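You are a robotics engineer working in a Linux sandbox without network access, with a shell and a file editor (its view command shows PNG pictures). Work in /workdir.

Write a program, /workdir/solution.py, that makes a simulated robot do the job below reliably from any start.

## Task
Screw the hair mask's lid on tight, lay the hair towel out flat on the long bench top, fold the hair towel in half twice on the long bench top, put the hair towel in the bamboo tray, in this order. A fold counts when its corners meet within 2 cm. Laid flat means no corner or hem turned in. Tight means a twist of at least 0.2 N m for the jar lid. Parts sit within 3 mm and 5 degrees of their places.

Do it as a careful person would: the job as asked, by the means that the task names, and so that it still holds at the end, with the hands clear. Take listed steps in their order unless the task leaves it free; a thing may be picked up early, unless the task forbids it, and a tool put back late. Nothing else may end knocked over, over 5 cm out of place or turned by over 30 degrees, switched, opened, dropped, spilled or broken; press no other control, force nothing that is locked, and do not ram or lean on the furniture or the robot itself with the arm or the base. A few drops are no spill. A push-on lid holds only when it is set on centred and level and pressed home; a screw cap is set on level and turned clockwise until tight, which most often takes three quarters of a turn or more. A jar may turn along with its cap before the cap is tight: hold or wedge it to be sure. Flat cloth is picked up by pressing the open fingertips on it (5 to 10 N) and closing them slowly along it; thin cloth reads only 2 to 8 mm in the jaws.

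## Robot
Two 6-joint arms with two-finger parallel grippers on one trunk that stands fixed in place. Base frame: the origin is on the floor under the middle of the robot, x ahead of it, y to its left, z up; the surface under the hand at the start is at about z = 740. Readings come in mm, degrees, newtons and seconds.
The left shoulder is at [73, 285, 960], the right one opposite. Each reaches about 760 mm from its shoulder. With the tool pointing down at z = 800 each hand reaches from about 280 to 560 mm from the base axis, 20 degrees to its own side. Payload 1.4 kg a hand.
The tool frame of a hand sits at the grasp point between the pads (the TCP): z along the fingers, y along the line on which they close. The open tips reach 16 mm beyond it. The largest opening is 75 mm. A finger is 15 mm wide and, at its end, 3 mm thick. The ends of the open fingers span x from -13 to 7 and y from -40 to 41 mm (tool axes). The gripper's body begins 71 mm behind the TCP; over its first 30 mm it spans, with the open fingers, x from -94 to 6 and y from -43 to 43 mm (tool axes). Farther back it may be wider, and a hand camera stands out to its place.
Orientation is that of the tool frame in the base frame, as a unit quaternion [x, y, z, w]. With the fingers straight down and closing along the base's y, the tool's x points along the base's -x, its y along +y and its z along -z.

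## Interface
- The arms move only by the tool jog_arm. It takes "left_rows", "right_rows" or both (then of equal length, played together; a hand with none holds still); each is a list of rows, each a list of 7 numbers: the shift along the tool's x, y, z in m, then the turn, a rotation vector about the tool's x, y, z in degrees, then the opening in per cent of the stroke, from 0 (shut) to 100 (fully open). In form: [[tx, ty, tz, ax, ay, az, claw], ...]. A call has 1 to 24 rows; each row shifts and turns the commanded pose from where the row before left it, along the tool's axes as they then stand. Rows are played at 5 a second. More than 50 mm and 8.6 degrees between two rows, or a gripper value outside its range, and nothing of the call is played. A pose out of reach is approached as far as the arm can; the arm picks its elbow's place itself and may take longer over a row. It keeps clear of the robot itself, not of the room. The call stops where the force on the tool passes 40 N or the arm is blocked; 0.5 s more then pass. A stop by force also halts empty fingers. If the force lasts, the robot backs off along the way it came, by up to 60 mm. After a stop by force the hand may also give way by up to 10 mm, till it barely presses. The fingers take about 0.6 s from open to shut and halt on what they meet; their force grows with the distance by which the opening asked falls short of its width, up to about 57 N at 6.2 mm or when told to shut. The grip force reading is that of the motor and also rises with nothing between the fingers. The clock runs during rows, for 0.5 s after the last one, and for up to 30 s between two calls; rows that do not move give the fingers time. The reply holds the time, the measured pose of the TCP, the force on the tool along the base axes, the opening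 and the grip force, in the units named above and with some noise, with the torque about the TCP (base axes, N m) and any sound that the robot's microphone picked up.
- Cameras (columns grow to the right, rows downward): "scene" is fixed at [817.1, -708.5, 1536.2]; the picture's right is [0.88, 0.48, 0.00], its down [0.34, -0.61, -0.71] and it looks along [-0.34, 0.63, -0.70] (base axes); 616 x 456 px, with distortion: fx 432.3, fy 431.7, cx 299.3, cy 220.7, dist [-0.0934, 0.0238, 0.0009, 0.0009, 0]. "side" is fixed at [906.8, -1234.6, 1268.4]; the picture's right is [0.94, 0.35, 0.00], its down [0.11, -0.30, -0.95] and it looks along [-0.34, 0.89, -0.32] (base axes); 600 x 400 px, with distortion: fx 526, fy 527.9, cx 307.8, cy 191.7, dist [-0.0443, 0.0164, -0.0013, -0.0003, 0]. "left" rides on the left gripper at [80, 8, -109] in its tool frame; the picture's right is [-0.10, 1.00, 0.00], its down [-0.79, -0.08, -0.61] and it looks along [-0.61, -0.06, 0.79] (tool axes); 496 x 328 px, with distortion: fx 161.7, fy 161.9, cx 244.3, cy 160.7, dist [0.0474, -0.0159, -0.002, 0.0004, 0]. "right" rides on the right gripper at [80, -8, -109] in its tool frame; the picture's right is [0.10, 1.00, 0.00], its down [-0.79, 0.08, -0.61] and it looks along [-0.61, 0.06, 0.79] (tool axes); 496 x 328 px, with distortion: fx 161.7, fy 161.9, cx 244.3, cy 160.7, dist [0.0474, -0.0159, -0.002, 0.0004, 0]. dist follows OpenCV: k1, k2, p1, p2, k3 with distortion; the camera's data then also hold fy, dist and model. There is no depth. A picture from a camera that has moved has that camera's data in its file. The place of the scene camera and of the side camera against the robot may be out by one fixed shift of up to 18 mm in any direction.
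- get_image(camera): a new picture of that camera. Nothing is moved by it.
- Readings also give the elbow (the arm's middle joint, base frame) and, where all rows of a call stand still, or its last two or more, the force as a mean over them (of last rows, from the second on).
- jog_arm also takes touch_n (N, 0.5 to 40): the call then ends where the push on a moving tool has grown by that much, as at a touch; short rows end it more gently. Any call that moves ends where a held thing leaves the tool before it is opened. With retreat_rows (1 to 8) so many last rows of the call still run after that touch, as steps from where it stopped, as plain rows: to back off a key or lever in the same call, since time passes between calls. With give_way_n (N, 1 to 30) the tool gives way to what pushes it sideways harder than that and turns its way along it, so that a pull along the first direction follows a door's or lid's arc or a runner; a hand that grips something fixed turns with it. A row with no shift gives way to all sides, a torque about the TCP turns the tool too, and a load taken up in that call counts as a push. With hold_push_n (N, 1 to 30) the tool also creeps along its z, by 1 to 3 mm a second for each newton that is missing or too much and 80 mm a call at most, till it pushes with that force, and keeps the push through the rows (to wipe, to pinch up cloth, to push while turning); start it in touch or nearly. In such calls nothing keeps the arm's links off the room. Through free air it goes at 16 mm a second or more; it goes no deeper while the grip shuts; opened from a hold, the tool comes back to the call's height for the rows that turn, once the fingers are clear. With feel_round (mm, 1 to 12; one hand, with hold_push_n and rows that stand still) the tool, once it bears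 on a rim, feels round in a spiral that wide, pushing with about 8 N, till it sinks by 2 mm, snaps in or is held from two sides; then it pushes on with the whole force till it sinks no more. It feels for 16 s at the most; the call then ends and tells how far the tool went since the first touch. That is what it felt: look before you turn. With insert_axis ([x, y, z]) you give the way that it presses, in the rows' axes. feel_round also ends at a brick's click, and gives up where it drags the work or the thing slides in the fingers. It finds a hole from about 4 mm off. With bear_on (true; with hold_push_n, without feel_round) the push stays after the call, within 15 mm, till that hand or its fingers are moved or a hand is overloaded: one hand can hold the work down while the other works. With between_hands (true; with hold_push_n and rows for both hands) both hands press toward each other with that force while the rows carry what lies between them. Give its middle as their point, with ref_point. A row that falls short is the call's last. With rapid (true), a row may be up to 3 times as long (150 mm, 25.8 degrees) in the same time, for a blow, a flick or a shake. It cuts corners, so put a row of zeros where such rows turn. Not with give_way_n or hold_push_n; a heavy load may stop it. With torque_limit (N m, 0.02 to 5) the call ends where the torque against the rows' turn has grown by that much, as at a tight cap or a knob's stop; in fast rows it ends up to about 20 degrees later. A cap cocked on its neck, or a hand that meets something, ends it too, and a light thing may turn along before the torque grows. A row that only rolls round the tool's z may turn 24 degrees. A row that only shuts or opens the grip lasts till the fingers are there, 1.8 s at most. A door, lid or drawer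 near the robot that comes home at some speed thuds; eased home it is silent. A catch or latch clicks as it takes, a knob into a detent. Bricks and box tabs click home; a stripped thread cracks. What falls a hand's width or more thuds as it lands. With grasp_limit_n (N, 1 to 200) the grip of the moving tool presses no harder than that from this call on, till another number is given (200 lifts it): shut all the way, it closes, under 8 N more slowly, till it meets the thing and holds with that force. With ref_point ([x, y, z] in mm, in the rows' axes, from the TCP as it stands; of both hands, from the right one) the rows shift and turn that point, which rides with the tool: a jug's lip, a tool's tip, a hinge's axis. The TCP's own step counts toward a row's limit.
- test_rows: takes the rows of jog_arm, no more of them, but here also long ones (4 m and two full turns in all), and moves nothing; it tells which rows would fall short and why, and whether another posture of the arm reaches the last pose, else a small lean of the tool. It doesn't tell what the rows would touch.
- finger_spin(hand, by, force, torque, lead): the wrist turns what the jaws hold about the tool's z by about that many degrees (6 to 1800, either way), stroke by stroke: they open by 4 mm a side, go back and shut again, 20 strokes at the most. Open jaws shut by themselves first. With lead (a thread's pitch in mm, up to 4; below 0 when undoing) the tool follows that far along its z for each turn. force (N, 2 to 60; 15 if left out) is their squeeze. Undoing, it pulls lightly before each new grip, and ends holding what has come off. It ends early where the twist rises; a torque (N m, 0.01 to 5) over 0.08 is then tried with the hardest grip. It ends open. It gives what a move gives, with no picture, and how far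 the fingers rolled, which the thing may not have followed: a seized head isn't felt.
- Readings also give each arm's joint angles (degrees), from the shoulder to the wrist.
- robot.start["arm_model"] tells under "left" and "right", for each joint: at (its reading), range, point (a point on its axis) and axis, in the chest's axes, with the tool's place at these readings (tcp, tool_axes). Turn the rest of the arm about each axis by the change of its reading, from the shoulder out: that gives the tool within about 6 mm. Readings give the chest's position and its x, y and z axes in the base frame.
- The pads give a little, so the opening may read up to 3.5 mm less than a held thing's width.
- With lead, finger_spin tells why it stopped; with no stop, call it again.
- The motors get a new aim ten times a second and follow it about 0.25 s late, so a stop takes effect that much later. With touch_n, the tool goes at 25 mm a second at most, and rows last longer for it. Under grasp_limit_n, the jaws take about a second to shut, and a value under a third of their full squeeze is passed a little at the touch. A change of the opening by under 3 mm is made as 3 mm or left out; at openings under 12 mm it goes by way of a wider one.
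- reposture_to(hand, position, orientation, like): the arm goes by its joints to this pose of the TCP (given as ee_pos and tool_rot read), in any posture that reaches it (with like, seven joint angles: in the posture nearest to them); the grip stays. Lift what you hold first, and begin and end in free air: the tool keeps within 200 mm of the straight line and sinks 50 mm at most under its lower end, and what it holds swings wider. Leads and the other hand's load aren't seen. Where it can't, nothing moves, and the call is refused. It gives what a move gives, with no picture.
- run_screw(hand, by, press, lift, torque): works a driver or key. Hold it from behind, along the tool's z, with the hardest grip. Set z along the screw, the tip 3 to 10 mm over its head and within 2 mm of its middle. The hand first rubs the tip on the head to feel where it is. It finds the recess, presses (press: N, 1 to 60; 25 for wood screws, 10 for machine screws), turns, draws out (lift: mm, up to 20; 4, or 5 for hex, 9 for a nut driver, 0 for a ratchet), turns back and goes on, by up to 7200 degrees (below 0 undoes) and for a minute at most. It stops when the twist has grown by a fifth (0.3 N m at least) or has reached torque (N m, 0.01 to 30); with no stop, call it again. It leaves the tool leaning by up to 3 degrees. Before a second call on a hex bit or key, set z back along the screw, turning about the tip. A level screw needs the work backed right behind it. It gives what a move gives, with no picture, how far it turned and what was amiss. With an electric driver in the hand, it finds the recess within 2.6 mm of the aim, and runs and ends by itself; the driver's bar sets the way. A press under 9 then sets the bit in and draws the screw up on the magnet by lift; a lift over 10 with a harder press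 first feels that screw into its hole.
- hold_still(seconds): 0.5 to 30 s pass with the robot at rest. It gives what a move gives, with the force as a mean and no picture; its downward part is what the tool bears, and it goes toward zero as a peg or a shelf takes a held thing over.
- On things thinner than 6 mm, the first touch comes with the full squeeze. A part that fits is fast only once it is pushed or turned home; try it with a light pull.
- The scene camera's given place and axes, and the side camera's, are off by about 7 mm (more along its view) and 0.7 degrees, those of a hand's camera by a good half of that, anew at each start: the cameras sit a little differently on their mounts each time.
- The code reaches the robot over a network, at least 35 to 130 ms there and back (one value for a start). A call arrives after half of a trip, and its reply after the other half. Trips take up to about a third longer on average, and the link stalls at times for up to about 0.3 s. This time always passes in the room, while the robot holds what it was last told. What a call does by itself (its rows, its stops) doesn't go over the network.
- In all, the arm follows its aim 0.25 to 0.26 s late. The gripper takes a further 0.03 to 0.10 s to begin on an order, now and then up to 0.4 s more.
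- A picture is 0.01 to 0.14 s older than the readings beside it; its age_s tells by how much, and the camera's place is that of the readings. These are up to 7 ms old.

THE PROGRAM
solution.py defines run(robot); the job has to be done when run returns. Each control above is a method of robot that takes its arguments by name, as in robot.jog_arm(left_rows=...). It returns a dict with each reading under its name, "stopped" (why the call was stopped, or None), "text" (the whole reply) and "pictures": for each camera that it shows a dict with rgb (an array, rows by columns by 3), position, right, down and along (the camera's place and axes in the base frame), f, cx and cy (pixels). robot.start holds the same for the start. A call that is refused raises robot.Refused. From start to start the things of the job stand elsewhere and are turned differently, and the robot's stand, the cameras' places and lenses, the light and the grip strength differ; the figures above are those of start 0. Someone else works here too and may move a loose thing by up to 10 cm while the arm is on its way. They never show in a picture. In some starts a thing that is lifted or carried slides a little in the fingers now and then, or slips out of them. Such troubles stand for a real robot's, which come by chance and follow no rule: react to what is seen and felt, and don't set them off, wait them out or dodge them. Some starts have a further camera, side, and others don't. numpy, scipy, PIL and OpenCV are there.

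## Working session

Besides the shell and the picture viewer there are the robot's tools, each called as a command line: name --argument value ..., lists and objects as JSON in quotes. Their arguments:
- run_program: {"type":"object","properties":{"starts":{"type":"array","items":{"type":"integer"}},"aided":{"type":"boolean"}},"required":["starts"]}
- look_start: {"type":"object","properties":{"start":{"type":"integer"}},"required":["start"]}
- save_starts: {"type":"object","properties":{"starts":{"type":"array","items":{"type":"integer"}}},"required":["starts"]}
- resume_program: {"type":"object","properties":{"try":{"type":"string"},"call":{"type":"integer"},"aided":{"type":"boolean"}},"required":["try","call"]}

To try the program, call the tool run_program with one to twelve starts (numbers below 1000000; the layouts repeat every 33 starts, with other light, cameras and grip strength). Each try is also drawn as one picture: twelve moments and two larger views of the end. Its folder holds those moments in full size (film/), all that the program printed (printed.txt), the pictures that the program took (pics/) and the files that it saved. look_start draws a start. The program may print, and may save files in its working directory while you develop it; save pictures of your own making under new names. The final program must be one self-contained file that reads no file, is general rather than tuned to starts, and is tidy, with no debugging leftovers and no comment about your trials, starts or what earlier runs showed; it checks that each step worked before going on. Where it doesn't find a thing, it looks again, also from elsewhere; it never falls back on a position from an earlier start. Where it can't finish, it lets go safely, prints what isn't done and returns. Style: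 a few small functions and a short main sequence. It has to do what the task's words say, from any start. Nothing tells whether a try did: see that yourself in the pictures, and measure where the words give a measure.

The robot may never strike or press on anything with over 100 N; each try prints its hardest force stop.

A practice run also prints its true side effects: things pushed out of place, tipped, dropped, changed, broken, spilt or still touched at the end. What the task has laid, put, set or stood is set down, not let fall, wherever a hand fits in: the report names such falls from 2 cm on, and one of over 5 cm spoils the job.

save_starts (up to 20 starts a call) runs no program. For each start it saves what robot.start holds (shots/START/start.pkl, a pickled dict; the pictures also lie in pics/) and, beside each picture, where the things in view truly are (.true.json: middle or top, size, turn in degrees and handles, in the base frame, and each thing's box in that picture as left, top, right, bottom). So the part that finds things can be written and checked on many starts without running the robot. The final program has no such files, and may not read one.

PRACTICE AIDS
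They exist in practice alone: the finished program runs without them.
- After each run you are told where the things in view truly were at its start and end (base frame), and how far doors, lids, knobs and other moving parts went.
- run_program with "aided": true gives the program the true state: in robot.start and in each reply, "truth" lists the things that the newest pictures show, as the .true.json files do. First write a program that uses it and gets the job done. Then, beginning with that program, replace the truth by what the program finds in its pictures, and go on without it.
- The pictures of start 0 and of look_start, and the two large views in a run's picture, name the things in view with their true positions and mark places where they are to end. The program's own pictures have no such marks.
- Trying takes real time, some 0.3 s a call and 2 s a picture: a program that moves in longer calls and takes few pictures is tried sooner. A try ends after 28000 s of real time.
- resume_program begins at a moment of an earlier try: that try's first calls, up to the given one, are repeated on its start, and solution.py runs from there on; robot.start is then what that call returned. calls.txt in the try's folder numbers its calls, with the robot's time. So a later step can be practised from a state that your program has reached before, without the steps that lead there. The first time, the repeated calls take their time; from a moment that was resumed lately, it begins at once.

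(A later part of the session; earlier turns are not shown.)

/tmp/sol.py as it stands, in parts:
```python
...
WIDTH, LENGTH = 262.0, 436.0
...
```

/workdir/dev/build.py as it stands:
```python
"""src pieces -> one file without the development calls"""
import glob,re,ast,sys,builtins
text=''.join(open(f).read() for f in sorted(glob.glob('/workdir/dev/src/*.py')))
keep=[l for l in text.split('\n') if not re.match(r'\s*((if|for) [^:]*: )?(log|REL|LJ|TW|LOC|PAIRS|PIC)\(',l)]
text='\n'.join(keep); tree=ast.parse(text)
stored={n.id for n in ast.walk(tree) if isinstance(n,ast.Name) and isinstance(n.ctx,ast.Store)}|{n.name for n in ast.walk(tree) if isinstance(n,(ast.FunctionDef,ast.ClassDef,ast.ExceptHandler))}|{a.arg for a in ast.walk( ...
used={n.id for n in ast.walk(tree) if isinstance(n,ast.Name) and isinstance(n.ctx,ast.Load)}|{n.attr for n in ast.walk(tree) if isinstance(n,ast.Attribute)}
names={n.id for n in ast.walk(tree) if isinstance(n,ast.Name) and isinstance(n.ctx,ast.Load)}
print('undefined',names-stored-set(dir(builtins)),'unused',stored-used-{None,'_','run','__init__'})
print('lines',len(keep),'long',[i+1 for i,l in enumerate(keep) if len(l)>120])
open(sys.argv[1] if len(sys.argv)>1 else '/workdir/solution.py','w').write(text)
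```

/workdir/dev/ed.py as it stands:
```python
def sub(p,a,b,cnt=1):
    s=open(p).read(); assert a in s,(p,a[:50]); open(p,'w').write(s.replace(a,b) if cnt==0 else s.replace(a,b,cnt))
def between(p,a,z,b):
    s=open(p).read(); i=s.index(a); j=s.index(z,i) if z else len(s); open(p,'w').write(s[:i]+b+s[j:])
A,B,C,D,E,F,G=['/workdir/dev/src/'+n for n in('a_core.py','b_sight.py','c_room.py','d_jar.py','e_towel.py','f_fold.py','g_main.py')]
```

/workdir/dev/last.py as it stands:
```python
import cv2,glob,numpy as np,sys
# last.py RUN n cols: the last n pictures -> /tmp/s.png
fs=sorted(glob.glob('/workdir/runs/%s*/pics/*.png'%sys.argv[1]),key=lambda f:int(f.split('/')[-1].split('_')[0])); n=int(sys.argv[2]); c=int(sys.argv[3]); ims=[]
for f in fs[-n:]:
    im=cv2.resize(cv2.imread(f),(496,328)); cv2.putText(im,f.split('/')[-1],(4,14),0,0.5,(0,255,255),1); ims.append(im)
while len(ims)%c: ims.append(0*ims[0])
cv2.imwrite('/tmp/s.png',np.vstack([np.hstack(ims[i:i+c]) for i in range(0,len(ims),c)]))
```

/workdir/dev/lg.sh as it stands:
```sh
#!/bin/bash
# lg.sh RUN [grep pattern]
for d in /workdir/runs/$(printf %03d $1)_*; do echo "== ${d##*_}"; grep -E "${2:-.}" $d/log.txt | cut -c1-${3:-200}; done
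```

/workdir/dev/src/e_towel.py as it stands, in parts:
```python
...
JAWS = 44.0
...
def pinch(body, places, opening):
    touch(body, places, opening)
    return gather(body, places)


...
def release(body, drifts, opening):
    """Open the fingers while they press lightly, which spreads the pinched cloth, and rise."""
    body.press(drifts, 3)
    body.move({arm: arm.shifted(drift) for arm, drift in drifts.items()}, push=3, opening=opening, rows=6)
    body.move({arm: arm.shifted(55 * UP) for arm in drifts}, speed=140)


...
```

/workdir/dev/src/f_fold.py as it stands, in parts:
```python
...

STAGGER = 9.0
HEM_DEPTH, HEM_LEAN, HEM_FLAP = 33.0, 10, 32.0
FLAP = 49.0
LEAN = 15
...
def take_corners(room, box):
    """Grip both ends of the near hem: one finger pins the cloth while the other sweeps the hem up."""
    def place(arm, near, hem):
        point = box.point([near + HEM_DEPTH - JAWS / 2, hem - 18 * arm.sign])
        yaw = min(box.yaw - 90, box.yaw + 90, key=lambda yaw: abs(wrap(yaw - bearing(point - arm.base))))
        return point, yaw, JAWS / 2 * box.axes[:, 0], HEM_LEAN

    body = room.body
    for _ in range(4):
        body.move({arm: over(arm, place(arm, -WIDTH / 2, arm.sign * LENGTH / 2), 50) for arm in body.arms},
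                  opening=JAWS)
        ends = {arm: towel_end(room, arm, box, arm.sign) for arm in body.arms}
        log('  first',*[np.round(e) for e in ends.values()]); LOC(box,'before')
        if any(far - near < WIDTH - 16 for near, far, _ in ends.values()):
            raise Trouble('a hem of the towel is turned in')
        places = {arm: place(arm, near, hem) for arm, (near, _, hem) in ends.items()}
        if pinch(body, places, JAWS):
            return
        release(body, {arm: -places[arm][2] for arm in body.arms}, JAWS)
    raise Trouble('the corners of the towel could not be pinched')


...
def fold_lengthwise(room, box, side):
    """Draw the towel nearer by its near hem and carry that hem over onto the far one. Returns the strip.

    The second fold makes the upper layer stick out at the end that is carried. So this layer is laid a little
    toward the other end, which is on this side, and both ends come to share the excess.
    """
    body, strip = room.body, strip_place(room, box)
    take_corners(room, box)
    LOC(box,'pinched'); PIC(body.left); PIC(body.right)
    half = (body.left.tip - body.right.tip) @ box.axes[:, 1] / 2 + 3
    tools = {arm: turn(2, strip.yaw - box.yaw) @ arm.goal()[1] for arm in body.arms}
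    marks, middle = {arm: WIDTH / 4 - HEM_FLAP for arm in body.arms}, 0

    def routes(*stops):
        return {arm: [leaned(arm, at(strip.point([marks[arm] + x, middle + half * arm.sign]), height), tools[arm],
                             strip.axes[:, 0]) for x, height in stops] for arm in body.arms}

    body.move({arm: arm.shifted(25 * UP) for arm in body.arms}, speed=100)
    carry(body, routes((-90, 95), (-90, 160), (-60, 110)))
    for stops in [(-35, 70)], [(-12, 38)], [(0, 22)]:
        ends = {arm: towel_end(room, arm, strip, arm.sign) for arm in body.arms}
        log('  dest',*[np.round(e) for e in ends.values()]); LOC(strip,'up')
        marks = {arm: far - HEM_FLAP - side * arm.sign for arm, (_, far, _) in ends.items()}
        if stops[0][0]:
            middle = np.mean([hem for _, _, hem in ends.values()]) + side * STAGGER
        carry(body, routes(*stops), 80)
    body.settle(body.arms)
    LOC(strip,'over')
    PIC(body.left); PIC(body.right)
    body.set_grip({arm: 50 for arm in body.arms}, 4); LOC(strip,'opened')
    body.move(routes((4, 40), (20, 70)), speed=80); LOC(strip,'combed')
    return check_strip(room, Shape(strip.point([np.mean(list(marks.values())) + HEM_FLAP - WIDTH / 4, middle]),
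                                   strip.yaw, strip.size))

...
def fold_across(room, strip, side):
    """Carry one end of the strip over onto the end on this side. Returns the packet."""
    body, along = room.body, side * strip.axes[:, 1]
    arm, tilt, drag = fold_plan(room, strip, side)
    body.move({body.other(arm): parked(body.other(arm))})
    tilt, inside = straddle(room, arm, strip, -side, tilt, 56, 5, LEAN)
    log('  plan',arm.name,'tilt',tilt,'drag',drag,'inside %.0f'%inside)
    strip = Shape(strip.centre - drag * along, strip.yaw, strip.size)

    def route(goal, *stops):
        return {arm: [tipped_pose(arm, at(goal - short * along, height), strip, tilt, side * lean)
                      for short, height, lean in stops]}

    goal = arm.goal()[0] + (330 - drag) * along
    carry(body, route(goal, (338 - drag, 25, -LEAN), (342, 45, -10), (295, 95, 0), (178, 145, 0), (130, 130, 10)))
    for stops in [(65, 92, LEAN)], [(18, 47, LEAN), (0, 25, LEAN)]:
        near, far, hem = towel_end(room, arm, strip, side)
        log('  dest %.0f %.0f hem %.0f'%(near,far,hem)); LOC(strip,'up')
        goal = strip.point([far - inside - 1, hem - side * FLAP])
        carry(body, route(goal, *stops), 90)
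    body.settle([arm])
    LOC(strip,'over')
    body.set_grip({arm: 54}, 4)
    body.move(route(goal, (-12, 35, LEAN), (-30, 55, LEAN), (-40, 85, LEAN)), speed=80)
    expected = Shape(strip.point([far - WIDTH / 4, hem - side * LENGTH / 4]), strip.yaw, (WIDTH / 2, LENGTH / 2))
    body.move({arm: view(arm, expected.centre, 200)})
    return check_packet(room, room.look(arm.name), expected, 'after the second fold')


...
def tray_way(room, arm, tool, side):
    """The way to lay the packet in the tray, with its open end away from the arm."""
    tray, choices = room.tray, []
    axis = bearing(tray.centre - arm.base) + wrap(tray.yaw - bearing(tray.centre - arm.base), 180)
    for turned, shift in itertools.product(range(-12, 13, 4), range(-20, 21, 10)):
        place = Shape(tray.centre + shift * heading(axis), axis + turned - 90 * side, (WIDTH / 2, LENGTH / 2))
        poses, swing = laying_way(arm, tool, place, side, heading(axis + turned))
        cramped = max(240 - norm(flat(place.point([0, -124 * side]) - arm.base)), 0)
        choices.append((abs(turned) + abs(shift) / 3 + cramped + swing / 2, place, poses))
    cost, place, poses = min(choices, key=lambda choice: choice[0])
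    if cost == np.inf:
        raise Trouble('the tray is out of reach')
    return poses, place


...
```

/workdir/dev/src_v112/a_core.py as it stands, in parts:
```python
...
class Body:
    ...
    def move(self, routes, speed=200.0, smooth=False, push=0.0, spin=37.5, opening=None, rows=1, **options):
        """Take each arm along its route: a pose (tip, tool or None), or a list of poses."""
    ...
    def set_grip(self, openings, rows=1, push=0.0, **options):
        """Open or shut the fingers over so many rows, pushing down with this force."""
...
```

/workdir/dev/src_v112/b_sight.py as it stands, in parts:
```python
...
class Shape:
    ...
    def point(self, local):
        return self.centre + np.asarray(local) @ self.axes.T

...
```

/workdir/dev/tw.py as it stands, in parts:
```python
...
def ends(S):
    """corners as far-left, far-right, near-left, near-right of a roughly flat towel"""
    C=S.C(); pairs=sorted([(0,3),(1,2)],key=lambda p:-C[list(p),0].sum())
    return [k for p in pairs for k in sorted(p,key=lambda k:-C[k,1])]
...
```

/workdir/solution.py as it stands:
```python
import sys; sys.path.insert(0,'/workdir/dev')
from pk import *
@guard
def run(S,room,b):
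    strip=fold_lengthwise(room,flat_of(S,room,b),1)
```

```bash
cd /workdir; for d in runs/09[5-9]_* runs/10*_* runs/11*_*; do [ -f $d/log.txt ] || continue; grep -A2 -E "^CHECK" $d/log.txt | grep -v '^--' | paste - - - | sed -E 's/tips.*PAIRS/PAIRS/; s/ +/ /g; s/at \[[^]]*\] *-?[0-9.]+//; s/after the second fold/F2/g; s/in the tray/TR/g' | sed "s|^|${d#runs/} |" | cut -c1-230; done
```

```text
098_start13 CHECK F2 [149.5 230.5] dent 12 	 F2 [83] (55,103,3) (59,105,8) (59,101,16) (64,81,23) top 36.0 PAIRS 01 4 23 20 | 03 23 12 4 | all 24 open 0.26
102_start13 CHECK F2 [154.3 238.1] dent 14 	 F2 [61] (56,112,11) (54,112,3) (46,82,28) (61,88,15) top 42.0 PAIRS 01 2 23 16 | 03 24 12 31 | all 32 open 0.28
103_start13 CHECK F2 [178.7 289.9] dent 46 	 F2 [61] (58,111,12) (52,114,3) (88,-117,3) (51,29,24) top 45.0 PAIRS 01 6 23 151 | 03 82 12 233 | all 233 open 0.32
105_start13 CHECK F2 [154.5 234.8] dent 14 	 F2 [62] (59,112,10) (50,118,3) (58,110,21) (56,122,15) top 42.0 PAIRS 01 11 23 12 | 03 10 12 11 | all 12 open 0.27
105_start13 CHECK TR [148.6 236.2] dent 18 	 TR [93] (59,96,13) (44,115,8) (57,110,21) (53,112,11) top 44.0 PAIRS 01 24 23 4 | 03 17 12 14 | all 24 open 0.26
106_start50 CHECK F2 [142. 240.] dent 20 	 F2 [420] (55,111,9) (64,100,3) (52,107,20) (57,113,15) top 43.0 PAIRS 01 14 23 8 | 03 3 12 14 | all 15 open 0.26
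106_start50 CHECK TR [151.4 227.9] dent 23 	 TR [448] (65,86,14) (41,103,8) (65,95,26) (68,90,18) top 52.0 PAIRS 01 29 23 6 | 03 5 12 25 | all 30 open 0.25
106_start61 CHECK F2 [151.3 235.9] dent 21 	 F2 [401] (66,102,11) (69,95,3) (61,100,16) (-16,113,15) top 45.0 PAIRS 01 9 23 78 | 03 82 12 9 | all 87 open 0.26
106_start61 CHECK TR [149. 239.2] dent 28 	 TR [433] (71,93,8) (21,115,8) (58,104,23) (-9,97,25) top 54.0 PAIRS 01 55 23 67 | 03 81 12 38 | all 81 open 0.24
106_start68 CHECK F2 [155.3 236.5] dent 17 	 F2 [624] (51,96,15) (46,102,23) (59,105,3) (53,108,8) top 46.0 PAIRS 01 8 23 6 | 03 12 12 13 | all 13 open 0.27
106_start68 CHECK TR [151.3 227.6] dent 19 	 TR [655] (67,94,19) (60,101,25) (68,109,8) (62,118,11) top 50.0 PAIRS 01 9 23 10 | 03 24 12 12 | all 24 open 0.26
106_start69 CHECK F2 [147.4 242.9] dent 22 	 F2 [532] (59,85,10) (1,98,23) (2,114,26) (64,109,3) top 39.0 PAIRS 01 59 23 62 | 03 24 12 16 | all 64 open 0.27
106_start69 CHECK TR [144. 234.] dent 22 	 TR [559] (59,88,22) (5,96,30) (9,112,26) (66,103,8) top 44.0 PAIRS 01 54 23 58 | 03 16 12 16 | all 61 open 0.25
106_start73 CHECK F2 [146.7 234.7] dent 15 	 F2 [469] (66,103,11) (69,101,3) (46,107,20) (52,115,13) top 35.0 PAIRS 01 3 23 10 | 03 19 12 23 | all 23 open 0.27
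106_start73 CHECK TR [151.2 230.7] dent 16 	 TR [500] (76,72,15) (61,100,8) (55,94,32) (65,91,23) top 44.0 PAIRS 01 31 23 10 | 03 22 12 8 | all 31 open 0.25
107_start13 CHECK F2 [150.1 235.8] dent 14 	 F2 [63] (57,115,10) (53,117,3) (53,116,20) (51,122,14) top 40.0 PAIRS 01 4 23 7 | 03 10 12 1 | all 10 open 0.27
110_start13 CHECK TR [145.7 234.6] dent 18 	 TR [40] (60,100,12) (63,92,8) (62,102,23) (59,104,17) top 42.0 PAIRS 01 9 23 4 | 03 4 12 10 | all 13 open 0.26
111_start13 CHECK TR [145.6 236.4] dent 12 	 TR [39] (46,112,14) (47,109,8) (43,117,23) (41,118,17) top 45.0 PAIRS 01 4 23 2 | 03 8 12 9 | all 11 open 0.26
112_start53 CHECK F2 [134.3 225.5] dent 18 	 F2 [666] (63,111,20) (69,118,8) (77,95,9) (79,94,3) top 36.0 PAIRS 01 9 23 2 | 03 24 12 24 | all 26 open 0.27
112_start53 CHECK TR [147.5 213.4] dent 11 	 TR [697] (56,81,23) (60,82,8) (65,61,13) (55,75,8) top 38.0 PAIRS 01 5 23 17 | 03 6 12 22 | all 22 open 0.26
112_start59 CHECK F2 [151.2 228.6] dent 17 	 F2 [648] (48,102,3) (52,105,8) (44,99,16) (32,100,31) top 38.0 PAIRS 01 6 23 12 | 03 15 12 10 | all 20 open 0.26
112_start59 CHECK TR [152. 231.] dent 26 	 TR [679] (60,68,8) (68,93,20) (60,94,28) (43,102,42) top 44.0 PAIRS 01 26 23 18 | 03 37 12 9 | all 37 open 0.25
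112_start61 CHECK F2 [153. 246.4] dent 20 	 F2 [334] (51,104,9) (67,98,3) (53,114,24) (54,123,12) top 45.0 PAIRS 01 18 23 9 | 03 19 12 21 | all 28 open 0.27
112_start61 CHECK F2 [149.3 230.2] dent 6 	 F2 [1398] (47,94,30) (63,102,18) (60,105,10) (52,104,4) top 43.0 PAIRS 01 18 23 8 | 03 11 12 4 | all 18 open 0.27
112_start61 CHECK TR [143.4 219.5] dent 20 	 TR [1428] (53,84,36) (65,93,16) (64,94,10) (57,86,8) top 49.0 PAIRS 01 15 23 10 | 03 5 12 1 | all 15 open 0.26
112_start69 CHECK F2 [150.6 237.7] dent 19 	 F2 [494] (61,110,7) (55,101,3) (66,89,23) (19,109,19) top 39.0 PAIRS 01 10 23 51 | 03 42 12 17 | all 51 open 0.26
112_start69 CHECK TR [142.3 237.3] dent 19 	 TR [524] (66,118,11) (65,105,8) (74,105,18) (26,117,18) top 42.0 PAIRS 01 13 23 50 | 03 40 12 9 | all 50 open 0.26
```

```bash
cd /workdir; dev/lg.sh 112 'first \[|before \[|pinch \[.*right.*|pinched|dest \[|over \[|combed|strip end|the first fold|PAIRS' 190 | grep -v '^pinch' | head -120
```

```text
== start53
over [61] lid-jar [ 0.  1. 42.] tilts 1 0 yaws 38.0 88.0 jar-tip [11.6 -2. ] tip [ 379.4 -100.    66.4] roll -0.2 Tz 0.02 gap 56.5 
  first [-132.  137.  214.] [-112.  151. -214.]
    before [349] (134,223,3) (-130,213,5) (-107,-224,3) (146,-207,3) top 12.0 tips [-103.  203.   50.   41.] [-102. -202.   57.   41.]
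    pinched [358] (118,226,3) (-115,206,3) (-90,-223,4) (136,-210,3) top 17.0 tips [-103.  197.    6.    4.] [ -89. -194.   -2.    6.]
  dest [-76.  51. 212.] [ -62.   47. -215.]
  dest [-89.  51. 212.] [ -70.   46. -214.]
  dest [-85.  52. 213.] [ -70.   44. -212.]
    over [373] (51,210,3) (-19,210,13) (-11,-216,31) (44,-218,3) top 45.0 tips [ -4. 203.  23.   4.] [ -10. -192.   27.    6.]
    combed [376] (51,211,3) (-17,217,18) (-19,-210,19) (44,-218,4) top 37.0 tips [ 70. 212.  64.  40.] [  67. -194.   93.   40.]
  strip end left -63 69 hem 202 width 132
  strip end right -60 52 hem -224 width 112
    the first fold [379] (68,203,3) (1,209,18) (-2,-218,19) (61,-227,4) top 37.0 tips [ 19. 170. 150.  40.] [  23. -195.  159.   40.]
    PAIRS 01 67 23 64 | 03 430 12 427 | all 440 open 0.49
TROUBLE 379 the corners do not meet after the first fold
  first [-136.  130.  214.] [-124.  154. -217.]
    before [605] (143,-217,3) (-121,-222,3) (-135,214,3) (130,217,4) top 6.0 tips [-103.  201.   51.   42.] [-110. -199.   57.   41.]
    pinched [614] (128,-217,3) (-112,-220,4) (-110,210,1) (114,219,4) top 19.0 tips [-110.  195.    5.    6.] [-110. -197.   -3.    6.]
  dest [-69.  50. 213.] [ -74.   55. -216.]
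  dest [-90.  50. 213.] [ -81.   53. -214.]
  dest [-85.  51. 212.] [ -81.   52. -213.]
    over [629] (51,-222,3) (-9,-212,30) (-9,221,18) (51,210,4) top 45.0 tips [ -8. 207.  23.   5.] [  -7. -189.   25.    5.]
    combed [632] (51,-222,3) (56,-210,15) (48,211,15) (50,210,4) top 24.0 tips [ 67. 209.  69.  40.] [  67. -190.   85.   40.]
  strip end left -68 66 hem 203 width 134
  strip end right -76 65 hem -225 width 141
    the first fold [635] (65,-230,3) (70,-218,15) (62,202,15) (64,202,4) top 24.0 tips [ 16. 172. 149.  40.] [   9. -189.  152.   40.]
    PAIRS 01 13 23 2 | 03 432 12 420 | all 432 open 0.52
    over [662] (55,156,34) (69,175,55) (76,223,15) (79,222,4) top 60.0 tips [ 11. 190.  26.   8.]
    PAIRS 01 9 23 2 | 03 24 12 24 | all 26 open 0.27
    over [693] (50,48,66) (56,67,34) (62,63,18) (45,78,17) top 68.0 tips [ 6. 45. 24.  8.]
    PAIRS 01 5 23 17 | 03 6 12 22 | all 22 open 0.26
== start59
over [57] lid-jar [-1.  0. 43.] tilts 0 0 yaws 150.0 87.0 jar-tip [-3.6  1.7] tip [346.6 -90.7  65.8] roll 0.1 Tz 0.02 gap 56.8 
  first [-139.  136.  219.] [-145.  124. -225.]
    before [381] (-144,-213,3) (120,-219,3) (122,215,3) (-142,218,4) top 8.0 tips [-108.  199.   48.   41.] [-104. -198.   47.   41.]
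    pinched [389] (-129,-212,1) (98,-221,3) (108,216,3) (-129,216,3) top 18.0 tips [-108.  202.    4.    3.] [-116. -206.    3.    5.]
  dest [-75.  50. 225.] [ -74.   42. -219.]
  dest [-85.  51. 225.] [ -73.   42. -218.]
  dest [-85.  51. 225.] [ -72.   44. -219.]
    over [404] (-27,-203,14) (43,-215,3) (50,215,3) (-23,235,12) top 36.0 tips [ -4. 218.  20.   3.] [ -12. -193.   21.    5.]
    combed [407] (0,-201,15) (43,-215,3) (50,215,3) (-25,231,19) top 27.0 tips [ 67. 224.  64.  40.] [  61. -193.   65.   40.]
  strip end left -59 71 hem 207 width 131
  strip end right -47 67 hem -228 width 114
    the first fold [410] (17,-214,15) (60,-228,3) (67,202,3) (-7,218,19) top 27.0 tips [ 19. 179. 146.  40.] [  22. -188.  144.   40.]
    PAIRS 01 45 23 77 | 03 433 12 430 | all 451 open 0.48
TROUBLE 410 the corners do not meet after the first fold
  first [-123.  142.  222.] [-139.  130. -226.]
    before [592] (130,218,3) (-126,218,4) (-138,-219,3) (127,-211,4) top 12.0 tips [-102.  198.   52.   41.] [-106. -200.   56.   41.]
    pinched [598] (122,219,3) (-114,217,3) (-116,-215,1) (113,-218,4) top 18.0 tips [-94. 200.   4.   5.] [-115. -207.    3.    5.]
  dest [-64.  49. 230.] [ -62.  -15. -255.]
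  dest [-85.  51. 230.] [-107.   46. -213.]
  dest [-84.  54. 231.] [ -84.   48. -210.]
    over [613] (49,229,3) (-25,236,15) (-9,-195,19) (46,-207,4) top 35.0 tips [ -5. 223.  22.   5.] [  -8. -188.   23.    4.]
    combed [616] (48,230,3) (51,234,8) (55,-187,18) (46,-207,3) top 22.0 tips [ 75. 221.  72.  40.] [  67. -189.   73.   40.]
  strip end left -64 73 hem 219 width 137
  strip end right -56 80 hem -225 width 136
    the first fold [619] (63,212,3) (65,216,8) (69,-205,18) (61,-224,3) top 22.0 tips [ 23. 174. 150.  40.] [  23. -187.  155.   40.]
    PAIRS 01 4 23 21 | 03 436 12 421 | all 440 open 0.51
    over [644] (77,212,3) (80,216,8) (70,184,48) (55,165,27) top 54.0 tips [ 37. 172.  25.   7.]
    PAIRS 01 6 23 12 | 03 15 12 10 | all 20 open 0.26
    over [675] (53,71,18) (61,74,30) (61,61,53) (40,56,83) top 83.0 tips [10. 50. 27. 11.]
    PAIRS 01 26 23 18 | 03 37 12 9 | all 37 open 0.25
== start61
over [92] lid-jar [ 1.  0. 43.] tilts 2 0 yaws 167.0 -163.0 jar-tip [-0.1 -2. ] tip [384.1 -93.   67.8] roll -0.2 Tz -0.02 gap 56.8 
  first [-132.  140.  214.] [-129.  140. -220.]
    before [274] (-127,218,7) (138,211,3) (133,-222,3) (-128,-218,4) top 11.0 tips [-106.  214.   40.   41.] [-105. -200.   47.   41.]
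    pinched [284] (-108,219,3) (131,214,3) (121,-222,3) (-115,-216,3) top 18.0 tips [-109.  203.    5.    7.] [-100. -202.    2.    6.]
  dest [-69.  75. 205.] [ -75.   46. -229.]
  dest [-76.  77. 205.] [ -91.   46. -229.]
  dest [-66.  77. 205.] [ -87.   46. -228.]
    over [299] (16,212,16) (86,194,3) (47,-229,3) (-25,-223,13) top 34.0 tips [ 17. 200.  22.   4.] [  -9. -209.   21.    6.]
    combed [302] (66,205,21) (87,195,3) (47,-229,3) (51,-218,15) top 23.0 tips [ 96. 207.  64.  40.] [  62. -207.   64.   40.]
  strip end left -48 88 hem 211 width 135
  strip end right -80 56 hem -221 width 136
    the first fold [305] (69,208,21) (91,198,3) (51,-226,3) (55,-214,15) top 23.0 tips [ 15. 182. 141.  40.] [  24. -191.  145.   40.]
    PAIRS 01 24 23 12 | 03 423 12 426 | all 434 open 0.52
    over [330] (49,219,18) (68,214,3) (32,157,23) (55,179,41) top 57.0 tips [ 15. 181.  24.   7.]
    PAIRS 01 18 23 9 | 03 19 12 21 | all 28 open 0.27
  first [-120.  121.  207.] [-134.  136. -220.]
    before [458] (-134,-220,3) (129,-218,5) (115,219,3) (-100,210,3) top 21.0 tips [-105.  198.   47.   41.] [-105. -198.   52.   41.]
  first [-135.  134.  210.] [-132.  124. -220.]
    before [687] (-130,-220,3) (78,-213,3) (129,214,3) (-132,217,6) top 25.0 tips [-103.  198.   51.   41.] [-103. -201.   51.   41.]
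    pinched [694] (-117,-218,1) (76,-213,3) (114,217,3) (-117,216,6) top 23.0 tips [-105.  189.    4.    4.] [-104. -201.    2.    4.]
  dest [-72.  48. 223.] [ -73.   41. -210.]
  dest [-88.  48. 223.] [ -64.   41. -209.]
  dest [-85.  48. 223.] [ -62.   41. -209.]
    over [709] (-27,-197,14) (41,-211,3) (48,220,3) (-32,224,16) top 37.0 tips [-10. 214.  23.   4.] [ -15. -182.   22.    4.]
    combed [712] (2,-195,15) (41,-211,3) (46,222,3) (-28,233,26) top 30.0 tips [ 69. 213.  70.  40.] [  61. -184.   72.   40.]
  strip end left -65 66 hem 209 width 131
  strip end right -42 68 hem -223 width 110
    the first fold [715] (23,-211,15) (62,-227,3) (67,206,3) (-7,217,26) top 30.0 tips [ 23. 171. 152.  40.] [  24. -193.  151.   40.]
    PAIRS 01 42 23 75 | 03 429 12 434 | all 450 open 0.47
TROUBLE 715 the corners do not meet after the first fold
  first [-136.  135.  211.] [-135.  134. -221.]
    before [847] (-132,-220,3) (128,-220,3) (130,216,3) (-132,215,6) top 10.0 tips [-106.  199.   52.   42.] [-106. -199.   52.   42.]
    pinched [853] (-109,-219,1) (115,-217,3) (106,221,3) (-124,209,3) top 18.0 tips [-110.  192.    4.    6.] [-106. -202.    3.    4.]
  dest [-66.  55. 219.] [ -71.   49. -213.]
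  dest [-77.  56. 221.] [ -68.   49. -213.]
  dest [-75.  56. 220.] [ -67.   49. -212.]
    over [868] (-9,-202,21) (48,-214,3) (59,213,3) (-18,226,16) top 40.0 tips [ -2. 213.  22.   6.] [  -6. -187.   25.    4.]
    combed [871] (81,-190,9) (48,-214,3) (59,216,3) (49,232,3) top 20.0 tips [ 73. 214.  73.  40.] [  66. -186.   71.   40.]
  strip end left -63 70 hem 221 width 133
  strip end right -55 93 hem -203 width 148
    the first fold [874] (94,-202,9) (61,-227,3) (73,203,3) (62,219,3) top 20.0 tips [ 20. 173. 154.  40.] [  22. -191.  150.   40.]
    PAIRS 01 41 23 19 | 03 422 12 430 | all 446 open 0.52
TROUBLE 874 the corners do not meet after the first fold
  first [-130.  138.  213.] [-126.  135. -220.]
    before [1347] (134,-212,3) (-124,-216,3) (-128,216,4) (134,216,5) top 10.0 tips [-102.  198.   55.   41.] [-101. -202.   59.   41.]
    pinched [1354] (120,-218,3) (-114,-213,3) (-100,214,2) (119,220,5) top 18.0 tips [-101.  192.    5.    4.] [ -99. -202.    2.    4.]
  dest [-71.  47. 222.] [ -63.  -31. -256.]
  dest [-90.  47. 222.] [-128.   39. -211.]
  dest [-90.  47. 223.] [ -83.   41. -208.]
    over [1369] (40,-212,3) (-32,-196,15) (-13,236,20) (45,223,6) top 37.0 tips [-12. 215.  22.   4.] [ -17. -186.   22.    4.]
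    combed [1372] (40,-212,3) (56,-193,5) (54,225,9) (45,223,4) top 22.0 tips [ 65. 214.  73.  40.] [  62. -188.   76.   40.]
  strip end left -60 77 hem 213 width 137
  strip end right -59 75 hem -223 width 134
    the first fold [1375] (62,-226,3) (77,-207,5) (75,211,9) (67,209,4) top 22.0 tips [ 11. 174. 153.  40.] [  10. -193.  156.   40.]
    PAIRS 01 24 23 9 | 03 435 12 418 | all 437 open 0.51
    over [1394] (53,169,31) (72,181,56) (71,219,9) (64,216,4) top 56.0 tips [ 25. 178.  25.   7.]
    PAIRS 01 18 23 8 | 03 11 12 4 | all 18 open 0.27
```

```bash
cd /workdir/dev; cat > _e.py <<'EOF'
from ed import *
sub(F,"HEM_DEPTH, HEM_LEAN, HEM_FLAP = 33.0, 10, 32.0","HEM_JAWS, HEM_DEPTH, HEM_LEAN, HEM_FLAP = 50.0, 40.0, 6, 32.0")
sub(F,"box.point([near + HEM_DEPTH - JAWS / 2, hem","box.point([near + HEM_DEPTH - HEM_JAWS / 2, hem")
sub(F,"return point, yaw, JAWS / 2 * box.axes[:, 0], HEM_LEAN","return point, yaw, HEM_JAWS / 2 * box.axes[:, 0], HEM_LEAN")
sub(F,"                  opening=JAWS)","                  opening=HEM_JAWS)")
sub(F,"if pinch(body, places, JAWS):","if pinch(body, places, HEM_JAWS):")
sub(F,"release(body, {arm: -places[arm][2] for arm in body.arms}, JAWS)","release(body, {arm: -places[arm][2] for arm in body.arms}, HEM_JAWS)")
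sub(F,"    LOC(box,'pinched'); PIC(body.left); PIC(body.right)","    LOC(box,'pinched')")
sub(F,"STAGGER = 9.0","STAGGER = 8.0")
sub(F,"FLAP = 49.0","FLAP = 51.0")
EOF
python _e.py; cat ../runs/113_start13/calls.txt | cut -c1-170 | sed -n '82,125p'
```

```text
82 129.8 s get_image
83 130.9 s hold_still
84 130.9 s get_image
85 131.1 s get_image
86 131.2 s get_image
87 131.3 s get_image
88 134.7 s jog_arm
89 134.8 s get_image
90 134.9 s get_image
91 136.3 s jog_arm
92 137.1 s jog_arm
93 137.9 s jog_arm
94 139.2 s jog_arm
95 140.2 s jog_arm
96 142.8 s jog_arm
97 143.9 s jog_arm
98 144.0 s get_image
99 144.1 s get_image
100 145.7 s jog_arm
101 149.1 s jog_arm
102 149.2 s get_image
103 149.3 s get_image
104 151.7 s jog_arm
105 151.8 s get_image
106 151.9 s get_image
107 153.5 s jog_arm
108 153.6 s get_image
109 153.7 s get_image
110 154.8 s jog_arm
111 155.6 s jog_arm
112 156.4 s jog_arm
113 157.5 s jog_arm
114 158.4 s jog_arm
115 158.5 s get_image
116 158.6 s get_image
117 160.8 s jog_arm
118 162.4 s jog_arm
119 165.6 s jog_arm
120 165.7 s get_image
121 165.8 s get_image
```

resume_program --try "runs/051_start13" --call 82 --aided true

```text
start 13: the program ran to its end; ended at 165 s after 39 calls; force stops 0; side effects: none; picture: runs/114_start13/film.png
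truly, at the start (base frame, mm): hair mask jar middle [363.0, -487.0, 768.0], turned 156.0 degrees; jar lid middle [368.0, -353.0, 753.0], turned -7.0 degrees; hair towel middle [632.0, -355.0, 760.0], its own corners [[559.0, -262.0, 743.0], [686.0, -261.0, 743.0], [757.0, -326.0, 752.0], [597.0, -461.0, 750.0]], 28% lying open; long bench top top [635.0, 135.0, 740.0], turned -90.0 degrees; towel basket top [472.0, 290.0, 745.0], turned -104.0 degrees; jar board middle [343.0, -277.0, 744.0], turned -111.0 degrees; bamboo tray middle [472.0, 290.0, 755.0], turned -104.0 degrees
truly, at the end (base frame, mm): hair mask jar middle [363.0, -487.0, 768.0], turned 156.0 degrees; jar lid middle [368.0, -354.0, 753.0], turned -7.0 degrees; hair towel middle [531.0, -127.0, 747.0], its own corners [[537.0, 107.0, 754.0], [543.0, 93.0, 743.0], [635.0, -329.0, 743.0], [657.0, -309.0, 753.0]], 52% lying open; long bench top top [635.0, 135.0, 740.0], turned -90.0 degrees; towel basket top [472.0, 290.0, 745.0], turned -104.0 degrees; jar board middle [343.0, -277.0, 744.0], turned -111.0 degrees; bamboo tray middle [472.0, 290.0, 755.0], turned -104.0 degrees
```

```bash
cd /workdir; grep -v sway runs/114_start13/log.txt | cut -c1-200
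```

```text
  first [-143.  123.  208.] [-128.  135. -218.]
    before [8] (-131,219,3) (131,214,3) (126,-216,8) (-126,-217,3) top 11.0 tips [-116.  200.   49.   50.] [-117. -199.   56.   50.]
pinch [('left', 3.9, 4), ('right', 3.9, 3)]
    pinched [17] (-108,218,5) (122,216,3) (124,-219,3) (-106,-214,5) top 19.0 tips [-114.  193.   -0.    4.] [-104. -199.    3.    4.]
  dest [-40.  90. 213.] [ -45.   89. -219.]
    up [21] (-21,221,115) (100,212,3) (87,-218,3) (-29,-214,116) top 130.0 tips [-23. 197. 112.   4.] [ -27. -198.  115.    4.]
  dest [-42.  90. 215.] [ -32.   89. -218.]
    up [24] (29,225,74) (100,212,3) (87,-218,3) (20,-209,78) top 91.0 tips [ 26. 202.  71.   4.] [  23. -192.   76.    4.]
  dest [-40.  90. 215.] [ -29.   89. -208.]
    up [27] (51,228,43) (100,212,3) (87,-218,3) (44,-208,46) top 60.0 tips [ 48. 205.  38.   4.] [  47. -192.   45.    4.]
    over [32] (62,227,29) (100,212,3) (88,-219,3) (56,-207,21) top 43.0 tips [ 59. 203.  25.   4.] [  58. -192.   21.    4.]
    opened [35] (84,225,32) (99,213,3) (87,-219,3) (73,-179,48) top 48.0 tips [ 56. 205.  18.  50.] [  59. -193.   19.   50.]
    combed [36] (97,227,14) (100,212,3) (87,-219,3) (113,-205,13) top 23.0 tips [ 77. 206.  69.  50.] [  79. -195.   79.   50.]
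  strip end left -68 68 hem 215 width 136
  strip end right -51 96 hem -216 width 146
    the first fold [39] (73,221,14) (76,206,3) (63,-225,3) (89,-211,13) top 23.0 tips [  1. 188. 145.  50.] [  -6. -186.  153.   50.]
    PAIRS 01 15 23 30 | 03 433 12 432 | all 447 open 0.52
```

```bash
cd /workdir/dev; cat > _e.py <<'EOF'
from ed import *
sub(F,"""    PIC(body.left); PIC(body.right)
    body.set_grip({arm: 50 for arm in body.arms}, 4); LOC(strip,'opened')
    body.move(routes((4, 40), (20, 70)), speed=80); LOC(strip,'combed')
""","""    PIC(body.left); PIC(body.right)
    body.move(routes((14, 24)), opening=70, rows=6, speed=80)
    LOC(strip,'opened'); PIC(body.left); PIC(body.right)
    body.move(routes((14, 75)), speed=80)
    LOC(strip,'risen'); PIC(body.left); PIC(body.right)
""")
EOF
python _e.py
```

```text
(no output)
```

resume_program --try "runs/051_start13" --call 82 --aided true

```text
start 13: the program ran to its end; ended at 166 s after 41 calls; force stops 0; side effects: none; picture: runs/115_start13/film.png
truly, at the start (base frame, mm): hair mask jar middle [363.0, -487.0, 768.0], turned 156.0 degrees; jar lid middle [368.0, -353.0, 753.0], turned -7.0 degrees; hair towel middle [632.0, -355.0, 760.0], its own corners [[559.0, -262.0, 743.0], [686.0, -261.0, 743.0], [757.0, -326.0, 752.0], [597.0, -461.0, 750.0]], 28% lying open; long bench top top [635.0, 135.0, 740.0], turned -90.0 degrees; towel basket top [472.0, 290.0, 745.0], turned -104.0 degrees; jar board middle [343.0, -277.0, 744.0], turned -111.0 degrees; bamboo tray middle [472.0, 290.0, 755.0], turned -104.0 degrees
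truly, at the end (base frame, mm): hair mask jar middle [363.0, -487.0, 768.0], turned 156.0 degrees; jar lid middle [368.0, -354.0, 753.0], turned -7.0 degrees; hair towel middle [526.0, -128.0, 746.0], its own corners [[537.0, 100.0, 761.0], [542.0, 94.0, 743.0], [634.0, -328.0, 743.0], [638.0, -320.0, 757.0]], 52% lying open; long bench top top [635.0, 135.0, 740.0], turned -90.0 degrees; towel basket top [472.0, 290.0, 745.0], turned -104.0 degrees; jar board middle [343.0, -277.0, 744.0], turned -111.0 degrees; bamboo tray middle [472.0, 290.0, 755.0], turned -104.0 degrees
```

```bash
cd /workdir; grep -v sway runs/115_start13/log.txt | cut -c1-200; python dev/last.py 115 8 2
```

```text
  first [-143.  124.  209.] [-128.  135. -218.]
    before [8] (-131,219,3) (131,214,3) (126,-216,8) (-126,-217,3) top 11.0 tips [-116.  199.   49.   50.] [-117. -200.   56.   50.]
pinch [('left', 6.5, 4), ('right', 5.7, 3)]
    pinched [15] (-108,219,5) (123,215,3) (124,-219,3) (-107,-213,4) top 19.0 tips [-113.  194.    0.    6.] [-104. -197.    3.    6.]
  dest [-43.  89. 213.] [ -45.   -1. -249.]
    up [19] (-21,222,113) (98,214,3) (86,-218,3) (-32,-213,116) top 130.0 tips [-25. 198. 110.   4.] [ -29. -196.  115.    6.]
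  dest [-43.  89. 215.] [ -81.   87. -222.]
    up [22] (25,206,74) (98,214,3) (86,-218,3) (-72,-219,75) top 89.0 tips [ 22. 185.  71.   4.] [ -69. -205.   74.    6.]
  dest [-42.  89. 216.] [ -44.   88. -216.]
    up [25] (47,224,40) (98,214,3) (86,-218,3) (40,-211,45) top 59.0 tips [ 44. 202.  36.   4.] [  43. -193.   44.    6.]
    over [30] (63,223,32) (99,214,3) (86,-218,3) (55,-211,22) top 47.0 tips [ 60. 200.  29.   4.] [  57. -194.   22.    6.]
    opened [33] (96,221,21) (99,214,3) (86,-218,3) (92,-211,17) top 28.0 tips [ 72. 204.  25.  70.] [  70. -194.   26.   70.]
    risen [36] (96,221,21) (99,214,3) (86,-218,3) (92,-211,17) top 28.0 tips [ 74. 202.  78.  70.] [  69. -194.   75.   70.]
  strip end left -65 71 hem 213 width 136
  strip end right -58 80 hem -222 width 138
    the first fold [41] (73,216,21) (76,209,3) (63,-223,3) (69,-216,17) top 28.0 tips [  3. 187. 146.  70.] [  -7. -185.  153.   70.]
    PAIRS 01 8 23 9 | 03 432 12 432 | all 439 open 0.52
```

View /tmp/s.png

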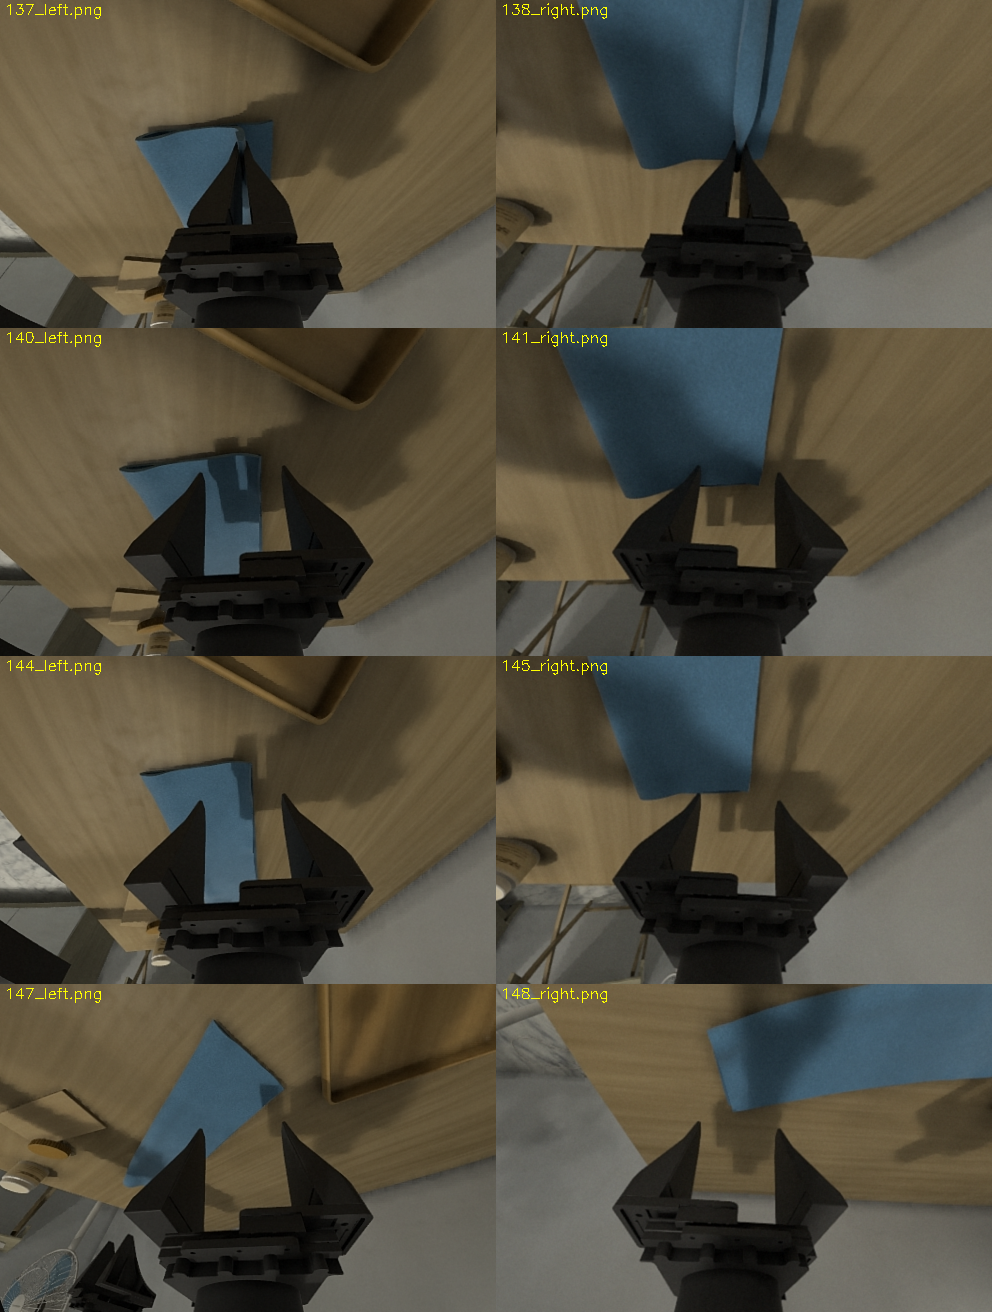

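```bash
cd /workdir/dev; cat > _e.py <<'EOF'
from ed import *
sub(F,"""        marks = {arm: far - HEM_FLAP - side * arm.sign for arm, (_, far, _) in ends.items()}
        if stops[0][0]:
            middle = np.mean([hem for _, _, hem in ends.values()]) + side * STAGGER
""","""        if all(far > WIDTH / 4 - 40 for _, far, _ in ends.values()):  # the hanging layer can hide the far edge
            marks = {arm: far - HEM_FLAP - side * arm.sign for arm, (_, far, _) in ends.items()}
            if stops[0][0]:
                middle = np.mean([hem for _, _, hem in ends.values()]) + side * STAGGER
""")
sub(F,"""    PIC(body.left); PIC(body.right)
    body.move(routes((14, 24)), opening=70, rows=6, speed=80)
    LOC(strip,'opened'); PIC(body.left); PIC(body.right)
    body.move(routes((14, 75)), speed=80)
    LOC(strip,'risen'); PIC(body.left); PIC(body.right)
""","""    body.move(routes((14, 24)), opening=70, rows=6, speed=80)
    LOC(strip,'opened')
    body.move(routes((14, 75)), speed=80)
    LOC(strip,'risen')
""")
sub(F,"50.0, 40.0, 6, 32.0","50.0, 40.0, 6, 33.0")
EOF
python _e.py; export OMP_NUM_THREADS=1 OPENBLAS_NUM_THREADS=1; python t_reach.py 10 2>&1 | tail -40 | cut -c1-200; python build.py /tmp/sol.py; grep -nE 'LOC|PIC|log\(|TW\(|PAIRS|NEAR|REL\(|LJ\(|G\[' /tmp/sol.py
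```

```text
0 minx 310 maxtilt 7 yaw -10 strip [-54.   8.] tray 68 r t7 D120 t0 turned 0 shift 0 r0 254 lean -14 leeway 2.0 t 130
1 minx 311 maxtilt 7 yaw -10 strip [-54.   8.] tray 64 r t7 D100 t0 turned 0 shift 0 r0 256 lean -14 leeway 1.9 t 129
2 minx 376 maxtilt 7 yaw 0 strip [-65. -12.] tray 40 r t24 D100 t0 turned 0 shift 0 r0 305 lean -4 leeway 0.2 t 128
3 minx 307 maxtilt 7 yaw -10 strip [-44.   8.] tray 53 r t3 D0 t0 turned 0 shift 0 r0 274 lean -10 leeway 1.8 t 127
4 minx 280 maxtilt 7 yaw -15 strip [-33.   8.] tray 69 r t0 D0 t0 turned 0 shift 0 r0 308 lean -4 leeway 1.8 t 126
5 minx 330 maxtilt 7 yaw -5 strip [-54.   8.] tray 53 r t11 D120 t0 turned 0 shift 0 r0 260 lean -12 leeway 2.0 t 129
6 minx 276 maxtilt 7 yaw -14 strip [-33. -12.] tray 91 r t3 D40 t0 turned 0 shift 0 r0 260 lean -12 leeway 1.8 t 127
7 minx 303 maxtilt 7 yaw -10 strip [-34.  18.] tray 41 r t8 D20 t0 turned 0 shift 0 r0 317 lean 0 leeway 2.0 t 127
8 minx 296 maxtilt 7 yaw -10 strip [-44.   8.] tray 62 r t1 D100 t0 turned 0 shift 20 r0 247 lean -14 leeway 2.2 t 129
9 minx 338 maxtilt 9 yaw -4 strip [-34.   8.] tray 40 r t9 D0 t0 turned 0 shift 0 r0 301 lean -6 leeway 1.9 t 127
10 minx 272 maxtilt 31 yaw 5 strip [-6.  8.] tray 73 l t0 D0 TROUBLE the tray is out of reach in ['put_in_tray', 't2']
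11 minx 313 maxtilt 7 yaw -10 strip [-54.   8.] tray 91 r t7 D80 t0 turned 0 shift 0 r0 281 lean -10 leeway 2.3 t 130
12 minx 344 maxtilt 7 yaw -5 strip [-54.   8.] tray 81 r t11 D20 t0 turned 0 shift 0 r0 267 lean -14 leeway 2.0 t 129
13 minx 364 maxtilt 7 yaw 0 strip [-55.   8.] tray 78 r t13 D40 t0 turned 0 shift 0 r0 290 lean -10 leeway 1.9 t 129
14 minx 324 maxtilt 7 yaw -5 strip [-54.   8.] tray 77 r t11 D120 t0 turned 0 shift 0 r0 284 lean -10 leeway 1.9 t 130
15 minx 317 maxtilt 7 yaw -4 strip [-44.   8.] tray 36 r t7 D100 t0 turned 0 shift 0 r0 296 lean -8 leeway 1.8 t 128
16 minx 299 maxtilt 7 yaw -9 strip [-44.  -2.] tray 78 r t6 D60 t0 turned 0 shift 0 r0 270 lean -10 leeway 2.3 t 127
17 minx 284 maxtilt 7 yaw -10 strip [-34.   8.] tray 49 r t0 D20 t0 turned 0 shift 20 r0 202 lean -22 leeway 2.0 t 128
18 minx 271 maxtilt 14 yaw -10 strip [-14.   8.] tray 40 r t0 D0 t0 turned 0 shift 0 r0 277 lean -10 leeway 2.0 t 128
19 minx 313 maxtilt 7 yaw -10 strip [-54.   8.] tray 83 r t8 D80 t0 turned 0 shift 0 r0 289 lean -8 leeway 2.6 t 129
20 minx 344 maxtilt 7 yaw 0 strip [-55.   8.] tray 72 r t11 D80 t0 turned 0 shift 0 r0 330 lean -0 leeway 2.0 t 129
21 minx 313 maxtilt 7 yaw -10 strip [-54.   8.] tray 82 r t11 D100 t0 turned 0 shift 0 r0 238 lean -18 leeway 1.8 t 130
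22 minx 278 maxtilt 8 yaw -15 strip [-33.  18.] tray 57 r t0 D0 t0 turned 0 shift 10 r0 247 lean -16 leeway 2.0 t 127
23 minx 317 maxtilt 7 yaw -4 strip [-44.   8.] tray 66 r t12 D100 t0 turned 0 shift 0 r0 255 lean -14 leeway 1.9 t 129
24 minx 299 maxtilt 7 yaw -15 strip [-53.   8.] tray 82 r t3 D60 t0 turned 0 shift 0 r0 285 lean -8 leeway 2.9 t 127
25 minx 291 maxtilt 7 yaw -15 strip [-53.   8.] tray 76 r t0 D60 t0 turned 0 shift 10 r0 238 lean -16 leeway 2.0 t 128
26 minx 310 maxtilt 7 yaw -10 strip [-54.   8.] tray 89 r t5 D120 t0 turned 0 shift 0 r0 308 lean -10 leeway 2.1 t 131
27 minx 290 maxtilt 7 yaw -10 strip [-44.  -2.] tray 71 r t1 D20 t0 turned 0 shift 10 r0 245 lean -16 leeway 1.9 t 126
28 minx 330 maxtilt 7 yaw -5 strip [-54.   8.] tray 66 r t10 D80 t0 turned 0 shift 10 r0 243 lean -18 leeway 1.9 t 130
29 minx 291 maxtilt 7 yaw -15 strip [-43.   8.] tray 49 r t5 D60 t0 turned 0 shift 0 r0 294 lean -8 leeway 2.7 t 126
30 minx 283 maxtilt 7 yaw -14 strip [-33.  -2.] tray 80 r t3 D0 t0 turned 0 shift 0 r0 310 lean -4 leeway 1.8 t 126
31 minx 312 maxtilt 7 yaw -10 strip [-54.   8.] tray 87 r t9 D120 t0 turned 0 shift 0 r0 290 lean -10 leeway 1.9 t 131
32 minx 310 maxtilt 7 yaw -10 strip [-54.   8.] tray 79 r t7 D80 t0 turned 0 shift 0 r0 281 lean -10 leeway 2.0 t 130
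undefined set() unused set()
lines 1838 long [799, 1676]
582:        light = np.log(np.nan_to_num(seen.sum(-1)) + 1) * wood
1370:                 for plane in (cloth(picture, points), np.log(rgb.sum(-1) + 10)))
```

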